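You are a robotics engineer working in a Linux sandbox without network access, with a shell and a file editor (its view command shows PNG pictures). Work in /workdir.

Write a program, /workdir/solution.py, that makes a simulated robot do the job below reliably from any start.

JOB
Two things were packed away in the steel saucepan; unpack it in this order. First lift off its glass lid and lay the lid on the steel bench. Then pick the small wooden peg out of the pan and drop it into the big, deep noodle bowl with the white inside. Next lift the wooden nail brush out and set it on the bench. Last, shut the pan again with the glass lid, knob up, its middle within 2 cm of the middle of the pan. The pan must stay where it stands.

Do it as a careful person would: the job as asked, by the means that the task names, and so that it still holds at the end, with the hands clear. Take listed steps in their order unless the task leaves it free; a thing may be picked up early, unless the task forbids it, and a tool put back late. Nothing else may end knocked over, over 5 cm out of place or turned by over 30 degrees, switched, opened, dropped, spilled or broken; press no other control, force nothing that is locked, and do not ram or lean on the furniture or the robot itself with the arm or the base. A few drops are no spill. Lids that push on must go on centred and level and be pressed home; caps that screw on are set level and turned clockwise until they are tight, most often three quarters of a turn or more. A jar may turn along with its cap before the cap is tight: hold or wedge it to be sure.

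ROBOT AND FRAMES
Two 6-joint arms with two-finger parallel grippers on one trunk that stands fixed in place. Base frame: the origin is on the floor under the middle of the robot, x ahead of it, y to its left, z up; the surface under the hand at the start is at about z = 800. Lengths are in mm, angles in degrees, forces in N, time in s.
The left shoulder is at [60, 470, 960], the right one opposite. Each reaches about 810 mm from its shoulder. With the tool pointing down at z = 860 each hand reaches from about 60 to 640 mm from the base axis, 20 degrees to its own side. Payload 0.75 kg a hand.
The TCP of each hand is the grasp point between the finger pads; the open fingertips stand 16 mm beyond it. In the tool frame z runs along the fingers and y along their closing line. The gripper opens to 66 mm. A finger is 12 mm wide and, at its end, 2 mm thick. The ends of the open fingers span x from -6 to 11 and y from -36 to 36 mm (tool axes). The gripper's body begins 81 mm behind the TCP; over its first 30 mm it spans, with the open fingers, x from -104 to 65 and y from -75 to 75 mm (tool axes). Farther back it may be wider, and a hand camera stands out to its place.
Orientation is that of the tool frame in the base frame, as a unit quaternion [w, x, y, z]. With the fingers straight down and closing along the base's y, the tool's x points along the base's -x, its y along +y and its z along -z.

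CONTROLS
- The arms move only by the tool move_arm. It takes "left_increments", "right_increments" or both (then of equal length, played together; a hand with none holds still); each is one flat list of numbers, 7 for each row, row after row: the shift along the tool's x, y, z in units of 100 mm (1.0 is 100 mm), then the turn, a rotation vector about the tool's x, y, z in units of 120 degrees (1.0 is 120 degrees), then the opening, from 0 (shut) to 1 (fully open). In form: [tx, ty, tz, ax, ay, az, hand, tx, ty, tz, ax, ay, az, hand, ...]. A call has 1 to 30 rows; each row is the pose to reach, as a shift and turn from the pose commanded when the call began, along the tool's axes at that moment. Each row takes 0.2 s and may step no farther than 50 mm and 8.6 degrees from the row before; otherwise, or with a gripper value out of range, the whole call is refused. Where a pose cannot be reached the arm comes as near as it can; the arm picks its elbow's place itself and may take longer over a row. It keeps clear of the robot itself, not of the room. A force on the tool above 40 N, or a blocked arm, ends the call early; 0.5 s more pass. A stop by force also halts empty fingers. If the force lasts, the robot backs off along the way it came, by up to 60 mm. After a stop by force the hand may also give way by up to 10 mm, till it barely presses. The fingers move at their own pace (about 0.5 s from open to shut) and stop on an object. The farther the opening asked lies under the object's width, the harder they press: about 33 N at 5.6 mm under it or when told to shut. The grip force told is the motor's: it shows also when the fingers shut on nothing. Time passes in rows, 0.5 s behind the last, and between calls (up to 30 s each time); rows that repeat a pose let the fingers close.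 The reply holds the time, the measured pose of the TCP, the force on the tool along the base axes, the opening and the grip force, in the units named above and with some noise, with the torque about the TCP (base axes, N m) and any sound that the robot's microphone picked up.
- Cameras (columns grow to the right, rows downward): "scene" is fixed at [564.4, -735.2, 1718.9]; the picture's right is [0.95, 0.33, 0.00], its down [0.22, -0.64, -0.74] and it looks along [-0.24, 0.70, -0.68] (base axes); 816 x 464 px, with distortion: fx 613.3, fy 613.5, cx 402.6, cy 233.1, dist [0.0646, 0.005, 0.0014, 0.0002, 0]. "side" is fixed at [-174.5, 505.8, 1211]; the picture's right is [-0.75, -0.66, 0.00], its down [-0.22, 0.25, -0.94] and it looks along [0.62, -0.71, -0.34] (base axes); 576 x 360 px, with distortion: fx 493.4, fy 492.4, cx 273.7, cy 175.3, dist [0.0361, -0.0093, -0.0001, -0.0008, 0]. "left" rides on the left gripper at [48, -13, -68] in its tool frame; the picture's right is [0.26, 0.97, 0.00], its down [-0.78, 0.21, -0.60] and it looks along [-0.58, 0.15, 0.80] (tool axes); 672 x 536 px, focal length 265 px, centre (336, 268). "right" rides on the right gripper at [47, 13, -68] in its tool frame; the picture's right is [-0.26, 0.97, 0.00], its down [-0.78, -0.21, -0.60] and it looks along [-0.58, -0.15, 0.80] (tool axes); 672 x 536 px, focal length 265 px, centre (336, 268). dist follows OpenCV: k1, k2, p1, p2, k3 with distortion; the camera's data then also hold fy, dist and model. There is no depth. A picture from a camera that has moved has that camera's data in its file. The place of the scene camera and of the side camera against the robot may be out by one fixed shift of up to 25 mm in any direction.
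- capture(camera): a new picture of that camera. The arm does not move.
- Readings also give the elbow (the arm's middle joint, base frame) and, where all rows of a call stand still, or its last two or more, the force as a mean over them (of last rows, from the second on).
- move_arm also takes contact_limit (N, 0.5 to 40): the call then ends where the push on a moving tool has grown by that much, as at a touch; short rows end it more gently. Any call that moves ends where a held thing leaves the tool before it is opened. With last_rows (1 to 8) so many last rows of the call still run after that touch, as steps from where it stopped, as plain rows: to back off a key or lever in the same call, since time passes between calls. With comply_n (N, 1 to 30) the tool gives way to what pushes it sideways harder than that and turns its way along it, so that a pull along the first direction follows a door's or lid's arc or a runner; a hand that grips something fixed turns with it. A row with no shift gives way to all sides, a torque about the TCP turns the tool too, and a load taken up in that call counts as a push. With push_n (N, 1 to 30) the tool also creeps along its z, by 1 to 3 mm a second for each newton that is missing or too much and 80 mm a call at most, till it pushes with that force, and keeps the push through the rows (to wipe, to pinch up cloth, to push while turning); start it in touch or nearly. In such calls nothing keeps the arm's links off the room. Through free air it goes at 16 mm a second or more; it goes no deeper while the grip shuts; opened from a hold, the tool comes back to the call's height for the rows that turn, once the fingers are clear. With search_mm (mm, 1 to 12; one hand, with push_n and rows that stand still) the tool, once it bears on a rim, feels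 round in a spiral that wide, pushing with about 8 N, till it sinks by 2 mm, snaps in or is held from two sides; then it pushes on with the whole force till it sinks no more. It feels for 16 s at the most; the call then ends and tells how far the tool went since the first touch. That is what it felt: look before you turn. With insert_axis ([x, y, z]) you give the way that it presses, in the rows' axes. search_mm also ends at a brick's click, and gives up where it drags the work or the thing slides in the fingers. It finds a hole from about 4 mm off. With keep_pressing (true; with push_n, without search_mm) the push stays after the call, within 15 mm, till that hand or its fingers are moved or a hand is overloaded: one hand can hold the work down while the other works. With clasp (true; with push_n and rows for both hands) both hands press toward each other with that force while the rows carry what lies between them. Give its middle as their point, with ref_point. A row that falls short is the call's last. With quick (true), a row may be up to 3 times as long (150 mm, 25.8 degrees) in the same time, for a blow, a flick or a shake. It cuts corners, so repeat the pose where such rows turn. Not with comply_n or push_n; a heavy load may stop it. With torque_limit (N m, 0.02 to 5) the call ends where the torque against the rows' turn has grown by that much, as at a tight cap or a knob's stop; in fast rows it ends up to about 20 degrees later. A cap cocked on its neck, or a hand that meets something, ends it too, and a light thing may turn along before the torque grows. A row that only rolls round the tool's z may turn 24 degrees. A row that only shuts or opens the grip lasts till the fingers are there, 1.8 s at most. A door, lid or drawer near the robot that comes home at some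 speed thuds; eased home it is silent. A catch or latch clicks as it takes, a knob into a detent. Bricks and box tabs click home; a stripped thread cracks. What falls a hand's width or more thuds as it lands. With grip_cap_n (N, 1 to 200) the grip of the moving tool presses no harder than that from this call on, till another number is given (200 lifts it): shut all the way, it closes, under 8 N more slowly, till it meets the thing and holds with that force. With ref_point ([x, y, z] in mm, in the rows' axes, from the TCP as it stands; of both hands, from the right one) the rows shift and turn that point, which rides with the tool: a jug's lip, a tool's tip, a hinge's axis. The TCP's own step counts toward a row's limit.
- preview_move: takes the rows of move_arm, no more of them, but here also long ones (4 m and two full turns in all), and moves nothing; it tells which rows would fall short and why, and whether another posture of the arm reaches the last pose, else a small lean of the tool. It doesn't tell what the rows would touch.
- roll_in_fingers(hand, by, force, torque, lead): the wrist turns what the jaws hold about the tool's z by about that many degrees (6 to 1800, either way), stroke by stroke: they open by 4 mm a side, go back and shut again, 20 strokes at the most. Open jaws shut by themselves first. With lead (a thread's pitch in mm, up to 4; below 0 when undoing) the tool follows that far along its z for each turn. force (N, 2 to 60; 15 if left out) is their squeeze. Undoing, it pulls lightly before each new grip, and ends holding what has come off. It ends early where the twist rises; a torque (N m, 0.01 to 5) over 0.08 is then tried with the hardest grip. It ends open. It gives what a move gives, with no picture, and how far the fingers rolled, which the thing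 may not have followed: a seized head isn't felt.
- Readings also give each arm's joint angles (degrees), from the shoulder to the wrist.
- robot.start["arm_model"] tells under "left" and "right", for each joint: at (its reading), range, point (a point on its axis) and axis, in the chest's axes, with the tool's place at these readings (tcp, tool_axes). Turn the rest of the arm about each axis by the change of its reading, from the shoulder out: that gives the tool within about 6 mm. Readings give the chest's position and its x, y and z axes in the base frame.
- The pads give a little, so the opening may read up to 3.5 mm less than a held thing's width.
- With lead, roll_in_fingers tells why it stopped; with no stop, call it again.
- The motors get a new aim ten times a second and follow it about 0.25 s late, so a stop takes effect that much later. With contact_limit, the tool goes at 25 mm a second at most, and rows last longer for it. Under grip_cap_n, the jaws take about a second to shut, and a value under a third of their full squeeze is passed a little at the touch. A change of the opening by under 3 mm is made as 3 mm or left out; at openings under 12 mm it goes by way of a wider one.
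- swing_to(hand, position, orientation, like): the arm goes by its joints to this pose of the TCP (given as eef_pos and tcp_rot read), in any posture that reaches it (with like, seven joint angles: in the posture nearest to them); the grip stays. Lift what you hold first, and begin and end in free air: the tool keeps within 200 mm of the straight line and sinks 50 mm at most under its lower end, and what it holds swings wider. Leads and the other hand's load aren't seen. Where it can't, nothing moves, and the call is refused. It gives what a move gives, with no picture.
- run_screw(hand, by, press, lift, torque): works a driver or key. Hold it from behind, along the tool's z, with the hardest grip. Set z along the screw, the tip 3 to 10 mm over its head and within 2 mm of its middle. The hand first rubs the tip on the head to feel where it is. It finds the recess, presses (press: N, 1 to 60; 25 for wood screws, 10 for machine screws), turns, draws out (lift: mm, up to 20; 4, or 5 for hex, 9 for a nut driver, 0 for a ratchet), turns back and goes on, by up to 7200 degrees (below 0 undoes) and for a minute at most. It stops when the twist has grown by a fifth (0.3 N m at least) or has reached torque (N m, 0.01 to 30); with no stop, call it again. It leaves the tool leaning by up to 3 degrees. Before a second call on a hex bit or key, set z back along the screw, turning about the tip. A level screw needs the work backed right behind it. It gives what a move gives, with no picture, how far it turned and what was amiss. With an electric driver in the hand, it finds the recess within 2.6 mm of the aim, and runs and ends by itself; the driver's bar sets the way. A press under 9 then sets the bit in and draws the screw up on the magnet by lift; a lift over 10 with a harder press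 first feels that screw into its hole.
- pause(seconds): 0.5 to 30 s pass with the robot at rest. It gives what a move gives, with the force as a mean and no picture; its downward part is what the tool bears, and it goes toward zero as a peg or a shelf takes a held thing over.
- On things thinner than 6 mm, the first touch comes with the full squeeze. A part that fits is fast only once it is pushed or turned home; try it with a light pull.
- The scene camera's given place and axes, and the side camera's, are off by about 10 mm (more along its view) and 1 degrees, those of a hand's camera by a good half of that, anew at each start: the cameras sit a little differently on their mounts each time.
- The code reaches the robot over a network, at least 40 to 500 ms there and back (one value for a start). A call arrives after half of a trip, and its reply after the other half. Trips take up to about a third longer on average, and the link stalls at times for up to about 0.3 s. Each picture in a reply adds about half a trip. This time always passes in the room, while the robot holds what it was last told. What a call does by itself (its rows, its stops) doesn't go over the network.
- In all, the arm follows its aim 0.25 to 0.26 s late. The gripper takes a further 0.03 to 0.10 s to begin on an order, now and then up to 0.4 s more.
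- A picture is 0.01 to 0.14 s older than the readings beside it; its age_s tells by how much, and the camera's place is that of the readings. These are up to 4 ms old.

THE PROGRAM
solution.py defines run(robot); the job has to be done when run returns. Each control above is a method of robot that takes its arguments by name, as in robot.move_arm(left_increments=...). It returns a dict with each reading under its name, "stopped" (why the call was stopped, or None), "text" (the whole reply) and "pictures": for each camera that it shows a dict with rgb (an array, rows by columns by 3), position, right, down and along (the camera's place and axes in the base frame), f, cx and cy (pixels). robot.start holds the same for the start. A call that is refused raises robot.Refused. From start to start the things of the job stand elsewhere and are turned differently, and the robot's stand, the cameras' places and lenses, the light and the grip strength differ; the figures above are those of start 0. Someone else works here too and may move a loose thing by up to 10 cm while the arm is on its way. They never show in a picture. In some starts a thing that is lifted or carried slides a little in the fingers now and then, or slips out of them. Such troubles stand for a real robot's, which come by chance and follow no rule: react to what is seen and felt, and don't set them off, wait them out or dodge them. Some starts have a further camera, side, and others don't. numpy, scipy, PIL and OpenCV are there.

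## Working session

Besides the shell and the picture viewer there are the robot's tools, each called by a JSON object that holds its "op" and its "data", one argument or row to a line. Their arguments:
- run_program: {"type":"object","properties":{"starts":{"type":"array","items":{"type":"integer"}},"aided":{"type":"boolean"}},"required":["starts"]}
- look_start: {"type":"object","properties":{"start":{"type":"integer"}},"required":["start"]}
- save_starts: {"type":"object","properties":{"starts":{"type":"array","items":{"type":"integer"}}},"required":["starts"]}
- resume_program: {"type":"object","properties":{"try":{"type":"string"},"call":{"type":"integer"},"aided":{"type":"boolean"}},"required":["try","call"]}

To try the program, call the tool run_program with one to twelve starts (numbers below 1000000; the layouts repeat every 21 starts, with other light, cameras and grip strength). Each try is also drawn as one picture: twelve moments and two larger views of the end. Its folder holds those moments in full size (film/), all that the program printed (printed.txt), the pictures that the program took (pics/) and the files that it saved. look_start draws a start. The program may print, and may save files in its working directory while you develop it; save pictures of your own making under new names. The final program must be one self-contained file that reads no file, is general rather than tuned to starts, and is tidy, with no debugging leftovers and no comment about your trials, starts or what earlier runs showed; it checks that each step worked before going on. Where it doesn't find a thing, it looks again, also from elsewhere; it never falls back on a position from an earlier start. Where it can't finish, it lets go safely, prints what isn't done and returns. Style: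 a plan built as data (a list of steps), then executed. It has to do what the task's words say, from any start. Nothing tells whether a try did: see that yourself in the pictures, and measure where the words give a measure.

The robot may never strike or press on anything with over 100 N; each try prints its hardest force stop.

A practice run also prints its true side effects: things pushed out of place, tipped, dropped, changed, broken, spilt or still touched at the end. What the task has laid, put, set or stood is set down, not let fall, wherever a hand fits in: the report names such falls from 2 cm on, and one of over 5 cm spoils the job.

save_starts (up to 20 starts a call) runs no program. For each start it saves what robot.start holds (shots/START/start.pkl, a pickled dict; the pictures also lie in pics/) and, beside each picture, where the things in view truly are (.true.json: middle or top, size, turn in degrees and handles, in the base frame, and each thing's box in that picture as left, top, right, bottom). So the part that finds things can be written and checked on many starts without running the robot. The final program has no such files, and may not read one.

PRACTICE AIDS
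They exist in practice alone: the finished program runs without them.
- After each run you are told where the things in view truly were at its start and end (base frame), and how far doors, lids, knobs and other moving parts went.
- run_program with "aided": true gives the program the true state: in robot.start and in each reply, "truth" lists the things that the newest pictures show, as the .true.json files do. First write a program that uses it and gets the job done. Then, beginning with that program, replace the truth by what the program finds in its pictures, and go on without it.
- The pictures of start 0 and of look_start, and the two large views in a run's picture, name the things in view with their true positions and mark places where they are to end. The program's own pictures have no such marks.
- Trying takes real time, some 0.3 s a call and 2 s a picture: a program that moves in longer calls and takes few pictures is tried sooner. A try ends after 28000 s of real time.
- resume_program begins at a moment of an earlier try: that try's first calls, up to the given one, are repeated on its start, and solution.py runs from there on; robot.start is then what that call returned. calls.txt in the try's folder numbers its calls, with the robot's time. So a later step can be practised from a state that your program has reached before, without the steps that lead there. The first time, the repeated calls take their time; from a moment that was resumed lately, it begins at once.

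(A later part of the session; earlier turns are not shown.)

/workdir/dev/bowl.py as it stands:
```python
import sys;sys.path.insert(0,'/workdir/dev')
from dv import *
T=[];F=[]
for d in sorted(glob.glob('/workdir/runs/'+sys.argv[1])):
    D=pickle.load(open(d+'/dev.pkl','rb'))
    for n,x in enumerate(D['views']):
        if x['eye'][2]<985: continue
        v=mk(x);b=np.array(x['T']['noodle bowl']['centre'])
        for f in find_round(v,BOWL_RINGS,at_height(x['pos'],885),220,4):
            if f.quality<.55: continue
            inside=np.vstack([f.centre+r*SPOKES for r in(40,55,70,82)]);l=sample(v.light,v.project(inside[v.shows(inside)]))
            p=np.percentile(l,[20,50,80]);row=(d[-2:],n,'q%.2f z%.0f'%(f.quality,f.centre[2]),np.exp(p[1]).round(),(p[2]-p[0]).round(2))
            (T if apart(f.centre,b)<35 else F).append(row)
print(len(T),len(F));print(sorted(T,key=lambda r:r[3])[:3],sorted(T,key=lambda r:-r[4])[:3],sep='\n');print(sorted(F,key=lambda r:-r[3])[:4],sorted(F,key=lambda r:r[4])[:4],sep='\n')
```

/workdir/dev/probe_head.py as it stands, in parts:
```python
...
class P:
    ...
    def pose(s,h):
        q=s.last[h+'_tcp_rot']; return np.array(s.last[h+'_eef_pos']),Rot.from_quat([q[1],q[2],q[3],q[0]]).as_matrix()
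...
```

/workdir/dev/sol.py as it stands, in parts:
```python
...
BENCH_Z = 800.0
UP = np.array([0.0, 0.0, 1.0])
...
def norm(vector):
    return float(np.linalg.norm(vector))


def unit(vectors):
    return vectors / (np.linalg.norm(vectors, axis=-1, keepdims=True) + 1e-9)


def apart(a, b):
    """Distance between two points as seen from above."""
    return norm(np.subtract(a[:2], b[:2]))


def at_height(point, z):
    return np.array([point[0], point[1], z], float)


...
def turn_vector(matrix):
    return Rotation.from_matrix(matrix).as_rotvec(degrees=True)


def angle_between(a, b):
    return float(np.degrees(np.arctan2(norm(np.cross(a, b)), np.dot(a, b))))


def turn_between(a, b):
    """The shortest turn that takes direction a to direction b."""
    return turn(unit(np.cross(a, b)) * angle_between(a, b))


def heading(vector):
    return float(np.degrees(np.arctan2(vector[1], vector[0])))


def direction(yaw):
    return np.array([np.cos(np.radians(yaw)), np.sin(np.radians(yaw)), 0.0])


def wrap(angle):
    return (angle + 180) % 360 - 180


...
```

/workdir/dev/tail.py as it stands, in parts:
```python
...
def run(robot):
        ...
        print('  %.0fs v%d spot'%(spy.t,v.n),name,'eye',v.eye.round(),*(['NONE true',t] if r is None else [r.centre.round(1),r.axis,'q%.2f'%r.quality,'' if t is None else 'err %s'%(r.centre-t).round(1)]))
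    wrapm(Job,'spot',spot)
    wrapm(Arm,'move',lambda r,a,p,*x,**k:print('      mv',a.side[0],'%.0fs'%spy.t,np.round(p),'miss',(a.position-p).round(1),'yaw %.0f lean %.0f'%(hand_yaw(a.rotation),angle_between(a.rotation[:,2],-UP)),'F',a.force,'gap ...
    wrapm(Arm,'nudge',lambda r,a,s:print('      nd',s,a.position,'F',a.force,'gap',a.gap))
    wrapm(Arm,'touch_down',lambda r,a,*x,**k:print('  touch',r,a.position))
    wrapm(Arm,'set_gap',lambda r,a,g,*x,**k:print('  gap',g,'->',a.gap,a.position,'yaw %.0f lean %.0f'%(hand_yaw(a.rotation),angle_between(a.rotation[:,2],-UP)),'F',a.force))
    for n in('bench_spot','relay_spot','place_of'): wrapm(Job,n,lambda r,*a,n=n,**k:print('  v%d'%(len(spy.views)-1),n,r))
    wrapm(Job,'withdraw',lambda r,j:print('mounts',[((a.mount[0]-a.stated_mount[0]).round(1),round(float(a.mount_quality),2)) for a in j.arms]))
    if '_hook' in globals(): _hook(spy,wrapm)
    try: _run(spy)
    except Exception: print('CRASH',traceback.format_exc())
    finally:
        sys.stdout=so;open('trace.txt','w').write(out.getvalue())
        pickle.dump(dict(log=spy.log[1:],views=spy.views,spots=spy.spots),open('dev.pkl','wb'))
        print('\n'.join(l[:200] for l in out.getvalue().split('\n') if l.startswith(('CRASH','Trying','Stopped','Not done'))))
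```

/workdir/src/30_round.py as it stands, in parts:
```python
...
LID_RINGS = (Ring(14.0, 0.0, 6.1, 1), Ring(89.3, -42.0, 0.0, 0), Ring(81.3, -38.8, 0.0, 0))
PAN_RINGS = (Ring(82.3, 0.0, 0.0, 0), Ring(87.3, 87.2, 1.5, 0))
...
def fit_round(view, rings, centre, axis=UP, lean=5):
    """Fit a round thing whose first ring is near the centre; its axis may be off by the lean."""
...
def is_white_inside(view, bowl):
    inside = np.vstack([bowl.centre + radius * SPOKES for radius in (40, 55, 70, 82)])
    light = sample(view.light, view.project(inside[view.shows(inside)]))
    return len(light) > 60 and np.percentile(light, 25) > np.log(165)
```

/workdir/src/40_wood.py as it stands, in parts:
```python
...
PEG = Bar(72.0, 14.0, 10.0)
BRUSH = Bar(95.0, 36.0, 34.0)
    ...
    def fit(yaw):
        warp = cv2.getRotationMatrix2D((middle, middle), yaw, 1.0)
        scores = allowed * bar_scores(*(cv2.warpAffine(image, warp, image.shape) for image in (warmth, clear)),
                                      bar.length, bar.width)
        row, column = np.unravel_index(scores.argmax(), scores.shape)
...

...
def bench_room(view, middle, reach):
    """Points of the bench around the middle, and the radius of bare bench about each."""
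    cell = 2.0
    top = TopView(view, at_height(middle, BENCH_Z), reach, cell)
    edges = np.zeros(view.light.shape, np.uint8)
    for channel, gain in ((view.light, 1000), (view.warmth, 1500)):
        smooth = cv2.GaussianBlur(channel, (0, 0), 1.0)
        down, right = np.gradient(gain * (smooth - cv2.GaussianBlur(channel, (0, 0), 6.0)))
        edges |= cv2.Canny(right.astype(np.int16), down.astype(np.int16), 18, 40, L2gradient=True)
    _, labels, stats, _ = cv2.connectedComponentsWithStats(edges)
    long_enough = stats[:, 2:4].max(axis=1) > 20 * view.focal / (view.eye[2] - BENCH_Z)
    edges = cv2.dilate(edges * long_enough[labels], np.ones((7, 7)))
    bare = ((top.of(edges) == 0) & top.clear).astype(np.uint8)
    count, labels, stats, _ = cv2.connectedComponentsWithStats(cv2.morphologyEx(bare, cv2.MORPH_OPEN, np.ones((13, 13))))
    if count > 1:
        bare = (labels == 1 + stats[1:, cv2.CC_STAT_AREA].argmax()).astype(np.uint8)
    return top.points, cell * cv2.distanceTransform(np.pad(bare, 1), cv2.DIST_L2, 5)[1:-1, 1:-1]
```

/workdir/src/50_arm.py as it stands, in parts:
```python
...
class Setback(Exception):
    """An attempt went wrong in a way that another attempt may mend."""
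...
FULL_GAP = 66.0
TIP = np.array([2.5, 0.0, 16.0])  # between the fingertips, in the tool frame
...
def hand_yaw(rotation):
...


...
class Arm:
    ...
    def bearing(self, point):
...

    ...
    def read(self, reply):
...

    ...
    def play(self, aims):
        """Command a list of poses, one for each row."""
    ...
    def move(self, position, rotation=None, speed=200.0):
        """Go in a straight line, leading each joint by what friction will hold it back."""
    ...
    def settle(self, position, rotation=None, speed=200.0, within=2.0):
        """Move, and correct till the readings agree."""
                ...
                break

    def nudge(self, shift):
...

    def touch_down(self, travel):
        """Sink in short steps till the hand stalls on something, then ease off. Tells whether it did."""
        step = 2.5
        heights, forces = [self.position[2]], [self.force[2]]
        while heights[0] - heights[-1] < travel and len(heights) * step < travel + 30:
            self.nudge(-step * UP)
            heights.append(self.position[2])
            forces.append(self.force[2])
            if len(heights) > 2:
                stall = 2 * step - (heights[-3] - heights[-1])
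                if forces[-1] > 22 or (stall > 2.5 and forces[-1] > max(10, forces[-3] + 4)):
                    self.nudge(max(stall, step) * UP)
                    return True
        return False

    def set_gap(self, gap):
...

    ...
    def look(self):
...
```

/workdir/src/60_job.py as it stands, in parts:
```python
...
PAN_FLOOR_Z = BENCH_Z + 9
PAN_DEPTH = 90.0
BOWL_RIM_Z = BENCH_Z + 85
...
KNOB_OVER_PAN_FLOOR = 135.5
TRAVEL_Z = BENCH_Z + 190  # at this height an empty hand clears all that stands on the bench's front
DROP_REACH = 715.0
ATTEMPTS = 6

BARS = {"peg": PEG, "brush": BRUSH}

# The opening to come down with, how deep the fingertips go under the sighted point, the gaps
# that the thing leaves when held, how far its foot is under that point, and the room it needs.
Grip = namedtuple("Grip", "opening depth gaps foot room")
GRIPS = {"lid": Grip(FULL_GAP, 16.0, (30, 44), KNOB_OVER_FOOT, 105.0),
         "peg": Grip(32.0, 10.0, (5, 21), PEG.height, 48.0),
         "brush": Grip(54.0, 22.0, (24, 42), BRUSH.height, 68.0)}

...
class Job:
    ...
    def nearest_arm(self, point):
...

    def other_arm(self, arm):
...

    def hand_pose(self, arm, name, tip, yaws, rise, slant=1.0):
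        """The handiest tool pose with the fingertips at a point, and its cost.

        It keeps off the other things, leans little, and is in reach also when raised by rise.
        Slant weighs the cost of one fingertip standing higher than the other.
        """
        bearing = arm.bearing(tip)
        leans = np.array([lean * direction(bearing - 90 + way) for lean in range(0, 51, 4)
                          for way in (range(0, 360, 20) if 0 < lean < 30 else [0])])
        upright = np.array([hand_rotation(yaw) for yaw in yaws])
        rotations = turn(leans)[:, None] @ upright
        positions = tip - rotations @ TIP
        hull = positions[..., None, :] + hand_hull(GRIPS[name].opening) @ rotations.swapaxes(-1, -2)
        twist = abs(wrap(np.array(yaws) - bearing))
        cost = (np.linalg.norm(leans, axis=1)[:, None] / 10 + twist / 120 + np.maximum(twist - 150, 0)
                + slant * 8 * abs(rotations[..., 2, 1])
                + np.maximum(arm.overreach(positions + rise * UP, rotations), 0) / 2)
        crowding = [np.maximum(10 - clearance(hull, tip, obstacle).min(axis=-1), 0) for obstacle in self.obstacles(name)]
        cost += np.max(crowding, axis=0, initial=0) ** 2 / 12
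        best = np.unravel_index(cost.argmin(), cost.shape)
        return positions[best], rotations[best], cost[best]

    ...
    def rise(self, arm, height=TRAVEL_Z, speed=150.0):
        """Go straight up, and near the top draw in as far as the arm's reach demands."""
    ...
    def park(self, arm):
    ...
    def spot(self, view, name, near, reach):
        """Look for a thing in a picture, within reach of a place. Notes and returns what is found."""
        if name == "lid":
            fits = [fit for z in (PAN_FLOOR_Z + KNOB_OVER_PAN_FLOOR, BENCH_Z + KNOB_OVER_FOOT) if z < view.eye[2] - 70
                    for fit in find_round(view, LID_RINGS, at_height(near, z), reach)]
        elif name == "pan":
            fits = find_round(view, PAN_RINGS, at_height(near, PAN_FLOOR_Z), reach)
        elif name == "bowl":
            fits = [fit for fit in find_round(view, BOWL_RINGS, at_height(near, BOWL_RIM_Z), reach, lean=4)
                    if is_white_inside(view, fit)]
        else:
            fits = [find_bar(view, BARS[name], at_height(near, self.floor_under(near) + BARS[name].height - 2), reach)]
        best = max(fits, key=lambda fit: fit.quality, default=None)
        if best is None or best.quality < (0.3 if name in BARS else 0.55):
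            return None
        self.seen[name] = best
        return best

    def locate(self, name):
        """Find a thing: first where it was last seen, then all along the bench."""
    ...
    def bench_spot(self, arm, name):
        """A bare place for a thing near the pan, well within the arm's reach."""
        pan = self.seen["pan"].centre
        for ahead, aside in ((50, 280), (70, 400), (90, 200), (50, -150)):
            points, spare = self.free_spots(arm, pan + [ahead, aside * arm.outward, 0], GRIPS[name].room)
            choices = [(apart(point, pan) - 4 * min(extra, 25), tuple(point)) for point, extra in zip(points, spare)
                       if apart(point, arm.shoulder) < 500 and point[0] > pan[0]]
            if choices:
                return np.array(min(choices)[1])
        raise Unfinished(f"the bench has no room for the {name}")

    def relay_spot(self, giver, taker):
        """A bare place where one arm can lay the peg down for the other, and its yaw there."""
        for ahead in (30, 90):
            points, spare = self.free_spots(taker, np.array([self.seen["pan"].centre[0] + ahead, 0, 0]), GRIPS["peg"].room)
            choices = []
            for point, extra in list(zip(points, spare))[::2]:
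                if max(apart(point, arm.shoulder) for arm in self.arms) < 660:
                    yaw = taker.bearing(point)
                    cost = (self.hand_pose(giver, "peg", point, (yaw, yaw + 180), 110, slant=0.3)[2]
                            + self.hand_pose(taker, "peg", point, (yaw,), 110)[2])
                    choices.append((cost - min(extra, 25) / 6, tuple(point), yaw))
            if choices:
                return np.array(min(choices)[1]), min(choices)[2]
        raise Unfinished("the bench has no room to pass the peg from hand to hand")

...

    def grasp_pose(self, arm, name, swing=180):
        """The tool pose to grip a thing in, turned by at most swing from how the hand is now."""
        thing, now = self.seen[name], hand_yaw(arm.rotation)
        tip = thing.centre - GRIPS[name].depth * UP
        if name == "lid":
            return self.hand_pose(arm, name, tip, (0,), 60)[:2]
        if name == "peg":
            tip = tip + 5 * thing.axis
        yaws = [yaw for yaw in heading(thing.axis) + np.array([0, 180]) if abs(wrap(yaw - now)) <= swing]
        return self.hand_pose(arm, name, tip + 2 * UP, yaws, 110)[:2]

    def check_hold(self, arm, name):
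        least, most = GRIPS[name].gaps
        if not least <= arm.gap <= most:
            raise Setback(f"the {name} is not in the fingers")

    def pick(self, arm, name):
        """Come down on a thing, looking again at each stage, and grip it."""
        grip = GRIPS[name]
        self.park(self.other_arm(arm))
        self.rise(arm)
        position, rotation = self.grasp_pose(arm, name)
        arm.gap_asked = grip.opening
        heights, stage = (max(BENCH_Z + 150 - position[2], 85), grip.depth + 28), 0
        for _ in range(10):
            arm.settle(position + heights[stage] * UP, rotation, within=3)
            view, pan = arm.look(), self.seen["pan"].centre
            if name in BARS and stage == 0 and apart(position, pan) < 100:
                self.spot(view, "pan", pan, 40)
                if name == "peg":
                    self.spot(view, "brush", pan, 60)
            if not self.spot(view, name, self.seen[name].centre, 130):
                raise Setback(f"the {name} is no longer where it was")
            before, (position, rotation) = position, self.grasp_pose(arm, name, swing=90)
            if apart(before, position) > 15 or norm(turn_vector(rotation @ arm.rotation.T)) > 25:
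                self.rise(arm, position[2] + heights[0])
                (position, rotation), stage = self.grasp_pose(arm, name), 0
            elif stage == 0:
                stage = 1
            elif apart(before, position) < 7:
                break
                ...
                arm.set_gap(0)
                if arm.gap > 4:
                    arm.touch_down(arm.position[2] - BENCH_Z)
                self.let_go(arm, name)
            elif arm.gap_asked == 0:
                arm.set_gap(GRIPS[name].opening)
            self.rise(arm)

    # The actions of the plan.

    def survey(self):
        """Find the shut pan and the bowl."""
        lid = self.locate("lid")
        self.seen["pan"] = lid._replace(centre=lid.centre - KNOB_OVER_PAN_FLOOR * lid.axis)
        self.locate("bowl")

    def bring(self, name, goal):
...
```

```bash
cd /workdir && sed -i "s/if f.quality<.55: continue/if f.quality<.7 or apart(f.centre,np.array(x['T']['saucepan']['centre'])-[80,0,0])<150: continue/" dev/bowl.py; python3 dev/bowl.py '00[678]*' | sed 's/np.float[0-9]*//g' | head
python3 - <<'E'
p='/workdir/src/30_round.py';s=open(p).read()
s=s.replace("np.percentile(light, 25) > np.log(165)","np.median(light) > np.log(130)")
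open(p,'w').write(s)
p='/workdir/src/40_wood.py';s=open(p).read()
s=s.replace("""    count, labels, stats, _ = cv2.connectedComponentsWithStats(cv2.morphologyEx""","""    _, labels, stats, _ = cv2.connectedComponentsWithStats(1 - bare)
    bare[(stats[:, 2:4].max(axis=1) * cell < 56)[labels]] = 1  # water marks
    count, labels, stats, _ = cv2.connectedComponentsWithStats(cv2.morphologyEx""")
open(p,'w').write(s)
p='/workdir/src/50_arm.py';s=open(p).read()
s=s.replace("self.nudge(max(stall, step) * UP)","self.play([(self.position, self.rotation)] * 2)")
open(p,'w').write(s)

p='/workdir/src/60_job.py';s=open(p).read()
s=s.replace('Grip(FULL_GAP, 16.0,','Grip(FULL_GAP, 12.5,').replace('Grip(54.0, 22.0,','Grip(54.0, 20.0,').replace('Grip(32.0, 10.0,','Grip(32.0, 8.0,')
s=s.replace("yaws, rise, slant=1.0):","yaws, rise, slant=1.0, upward=-UP):")
s=s.replace("""        It keeps off the other things, leans little, and is in reach also when raised by rise.
        Slant weighs the cost of one fingertip standing higher than the other.""","""        It keeps off the other things, is in reach also when raised by rise, and has the tool's
        direction upward near the vertical. Slant weighs one fingertip standing over the other.""")
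s=s.replace("np.linalg.norm(leans, axis=1)[:, None] / 10 + twist","np.degrees(np.arccos(np.clip(rotations[..., 2, :] @ upward, -1, 1))) / 10\n                + twist")
s=s.replace("""                    if is_white_inside(view, fit)]""","""                    if is_white_inside(view, fit) and apart(fit.centre, self.seen["pan"].centre) > 150]""")
s=s.replace("(0.3 if name in BARS else 0.55)","LEAST_QUALITY[name]")
s=s.replace('BARS = {"peg": PEG, "brush": BRUSH}\n','BARS = {"peg": PEG, "brush": BRUSH}\nLEAST_QUALITY = {"lid": 0.6, "pan": 0.6, "bowl": 0.75, "peg": 0.3, "brush": 0.3}\n')
s=s.replace("((50, 280), (70, 400), (90, 200), (50, -150))","((0, 290), (50, 280), (20, 420), (0, -150))").replace("for ahead in (30, 90):","for ahead in (0, 60):")
a=s.index('    def grasp_pose');b=s.index('    # The actions of the plan.')
s=s[:a]+'''    def grasp_pose(self, arm, name, swing=180):
        """The tool pose to grip a thing in, turned by at most swing from how the hand is now."""
        thing, now = self.seen[name], hand_yaw(arm.rotation)
        if name == "lid":
            return self.hand_pose(arm, name, thing.centre - GRIPS[name].depth * thing.axis, (0,), 60)[:2]
        tip = thing.centre - GRIPS[name].depth * UP + (5 * thing.axis if name == "peg" else 0)
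        yaws = [yaw for yaw in heading(thing.axis) + np.array([0, 180]) if abs(wrap(yaw - now)) <= swing]
        return self.hand_pose(arm, name, tip, yaws, 110)[:2]

    def check_hold(self, arm, name):
        least, most = GRIPS[name].gaps
        if not least <= arm.gap <= most:
            raise Setback(f"the {name} is not in the fingers")

    def close_in(self, arm, name):
        """Come near a thing in two stages, looking again at each. Returns the pose to grip it in."""
        position, rotation = self.grasp_pose(arm, name)
        distances, stage = (max(BENCH_Z + 150 - position[2], 85), GRIPS[name].depth + 28), 0
        for _ in range(10):
            arm.settle(position + distances[stage] * rotation[:, 2] / rotation[2, 2], rotation, within=3)
            view, pan = arm.look(), self.seen["pan"].centre
            if name in BARS and stage == 0 and apart(position, pan) < 100:
                self.spot(view, "pan", pan, 40)
                if name == "peg":
                    self.spot(view, "brush", pan, 60)
            if not self.spot(view, name, self.seen[name].centre, 130):
                raise Setback(f"the {name} is no longer where it was")
            before, (position, rotation) = position, self.grasp_pose(arm, name, swing=90)
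            if apart(before, position) > 15 or norm(turn_vector(rotation @ arm.rotation.T)) > 25:
                self.rise(arm, position[2] + distances[0])
                (position, rotation), stage = self.grasp_pose(arm, name), 0
            elif stage == 0:
                stage = 1
            elif apart(before, position) < 7:
                return position, rotation
        raise Setback(f"the {name} is not seen in one steady place")

    def pick(self, arm, name):
        """Grip a thing. Returns which way is up on it, in the tool frame."""
        grip = GRIPS[name]
        self.park(self.other_arm(arm))
        self.rise(arm)
        arm.gap_asked = grip.opening
        position, rotation = self.close_in(arm, name)
        arm.settle(position - (grip.depth + 10) * rotation[:, 2], rotation, speed=60, within=1.5)
        if name == "peg":
            arm.move(position + 7 * UP, rotation, speed=30)
            arm.touch_down(22)
            arm.settle(arm.position + 1.5 * UP, rotation, speed=5, within=1.2)
        else:
            arm.settle(position, rotation, speed=50, within=2.5)
        arm.set_gap(0)
        self.check_hold(arm, name)
        arm.holding = True
        if name == "peg":
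            arm.move(arm.position + 3 * UP - 6 * self.seen[name].axis, speed=15)
        return arm.rotation.T @ self.seen[name].axis if name == "lid" else unit(arm.rotation[2] * [1, 0, 1])

    def carry(self, arm, name, position, rotation):
        """Take the held thing over the pan's rim and on to above a place."""
        height = PAN_FLOOR_Z + PAN_DEPTH + 42 + max(GRIPS[name].foot - GRIPS[name].depth, 15)
        self.rise(arm, height, speed=LIFTING_SPEED)
        self.check_hold(arm, name)
        arm.settle(at_height(position, height), rotation, speed=150, within=6)
        self.check_hold(arm, name)

    def let_go(self, arm, name):
        self.seen[name] = self.seen[name]._replace(centre=arm.position + arm.rotation @ TIP + GRIPS[name].depth * UP)
        arm.holding = False
        arm.set_gap(GRIPS[name].opening)
        self.rise(arm, max(TRAVEL_Z, arm.position[2] + 45))

    def set_down(self, arm, name, position, rotation, doubt=14):
        """Lower the held thing till it rests within about doubt of a tool pose, and let go."""
        arm.move(position + doubt * UP, rotation, speed=90)
        touched = arm.touch_down(doubt + 22)
        self.check_hold(arm, name)
        if not touched:
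            raise Setback(f"the {name} met nothing to rest on")
        self.let_go(arm, name)

    def put_on_bench(self, arm, name, spot=None, yaws=(0, -45, 45, -90, 90)):
        spot = self.bench_spot(arm, name) if spot is None else spot
        upward = self.pick(arm, name)
        grip = GRIPS[name]
        position, rotation, _ = self.hand_pose(arm, name, spot + (grip.foot - grip.depth) * UP, yaws, 135, 0.3, upward)
        self.carry(arm, name, position, rotation)
        self.set_down(arm, name, position, rotation)

    def drop_pose(self, arm, name):
        bowl = self.seen["bowl"].centre
        short = np.clip(apart(bowl, arm.shoulder) - 620, 0, 25) * direction(arm.bearing(bowl))
        poses = [self.hand_pose(arm, name, at_height(bowl - short, BOWL_RIM_Z + height), (arm.bearing(bowl),), 60 - height)
                 for height in (-25, -10, 5, 20)]
        return min(enumerate(poses), key=lambda pose: pose[1][2] + 0.3 * pose[0])[1][:2]

    def put_in_bowl(self, arm, name):
        bowl, thing = self.seen["bowl"].centre, self.seen[name].centre
        taker = self.nearest_arm(bowl)
        if apart(thing, self.seen["pan"].centre) > 84 and apart(thing, taker.shoulder) < 680:
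            arm = taker
        if apart(bowl, arm.shoulder) > DROP_REACH:
            spot, yaw = self.relay_spot(arm, taker)
            self.put_on_bench(arm, name, spot, (yaw, yaw + 180))
            return
        self.pick(arm, name)
        for _ in range(4):
            self.carry(arm, name, *self.drop_pose(arm, name))
            bowl = self.seen["bowl"].centre
            if not self.spot(arm.look(), "bowl", bowl, 130):
                raise Setback("the bowl is no longer where it was")
            if apart(bowl, self.seen["bowl"].centre) < 25:
                break
        arm.settle(*self.drop_pose(arm, name), speed=100, within=6)
        self.check_hold(arm, name)
        self.let_go(arm, name)
        self.seen[name] = self.seen[name]._replace(centre=at_height(self.seen["bowl"].centre, BENCH_Z + 60))

    def put_on_pan(self, arm, name):
        """Line the held lid up with the pan in the hand's picture, and seat it."""
        pan = self.locate("pan")
        self.pick(arm, name)
        lid = self.seen[name]
        for stage in range(6):
            tilt = turn_between(lid.axis, pan.axis)
            rotation = tilt @ arm.rotation
            position = pan.centre + KNOB_OVER_PAN_FLOOR * pan.axis - tilt @ (lid.centre - arm.position)
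            if stage == 0:
                self.carry(arm, name, position, rotation)
            elif stage > 1 and apart(position, arm.position) < 2.5 and angle_between(lid.axis, pan.axis) < 2.5:
                break
            else:
                arm.settle(position + 20 * UP, rotation, speed=40, within=1.5)
            view = arm.look()
            lid = fit_round(view, LID_RINGS, arm.position + arm.rotation @ (TIP - GRIPS[name].depth * UP), pan.axis, 10)
            pan = fit_round(view, PAN_RINGS, pan.centre, self.seen["pan"].axis, lean=1)
            if lid.quality < LEAST_QUALITY[name]:
                raise Setback("the lid hangs askew in the fingers")
        self.set_down(arm, name, position, rotation, doubt=7)

    def recover(self, name):
        """After a setback, leave the hands empty and in free air."""
        for arm in self.arms:
            if arm.holding:
                arm.set_gap(0)
                if arm.gap > 4:
                    arm.touch_down(arm.position[2] - BENCH_Z)
                self.let_go(arm, name)
            elif arm.gap_asked == 0:
                arm.set_gap(GRIPS[name].opening)
            self.rise(arm)

'''+s[b:]
s=s.replace("ATTEMPTS = 6","LIFTING_SPEED = 40.0\nATTEMPTS = 6")
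open(p,'w').write(s)
p='/workdir/dev/tail.py';s=open(p).read()
s=s.replace("    if '_hook' in globals()","""    fr=fit_round
    def fr2(v,rings,*a,**k):
        r=fr(v,rings,*a,**k)
        if sys._getframe(1).f_code.co_name not in('find_round','<listcomp>'): print('    v%d fit'%v.n,len(rings),r.centre.round(1),r.axis,'q%.2f'%r.quality)
        return r
    globals()['fit_round']=fr2
    if '_hook' in globals()""")
open(p,'w').write(s)
E
cd /workdir; ./build.sh dev
```

```text
29 8
[('t3', 11, 'q1.00 z889', (164.0), (0.34)), ('t1', 14, 'q0.97 z885', (173.0), (0.33)), ('t3', 1, 'q1.00 z885', (187.0), (0.14))]
[('t3', 11, 'q1.00 z889', (164.0), (0.34)), ('t4', 13, 'q0.98 z879', (208.0), (0.34)), ('t1', 14, 'q0.97 z885', (173.0), (0.33))]
[('t5', 26, 'q0.71 z881', (217.0), (0.65)), ('t5', 44, 'q0.73 z881', (215.0), (0.1)), ('t5', 37, 'q0.74 z885', (214.0), (0.11)), ('t5', 19, 'q0.70 z881', (209.0), (0.69))]
[('t5', 44, 'q0.73 z881', (215.0), (0.1)), ('t5', 15, 'q0.70 z880', (199.0), (0.11)), ('t5', 37, 'q0.74 z885', (214.0), (0.11)), ('t5', 25, 'q0.77 z885', (202.0), (0.14))]
```

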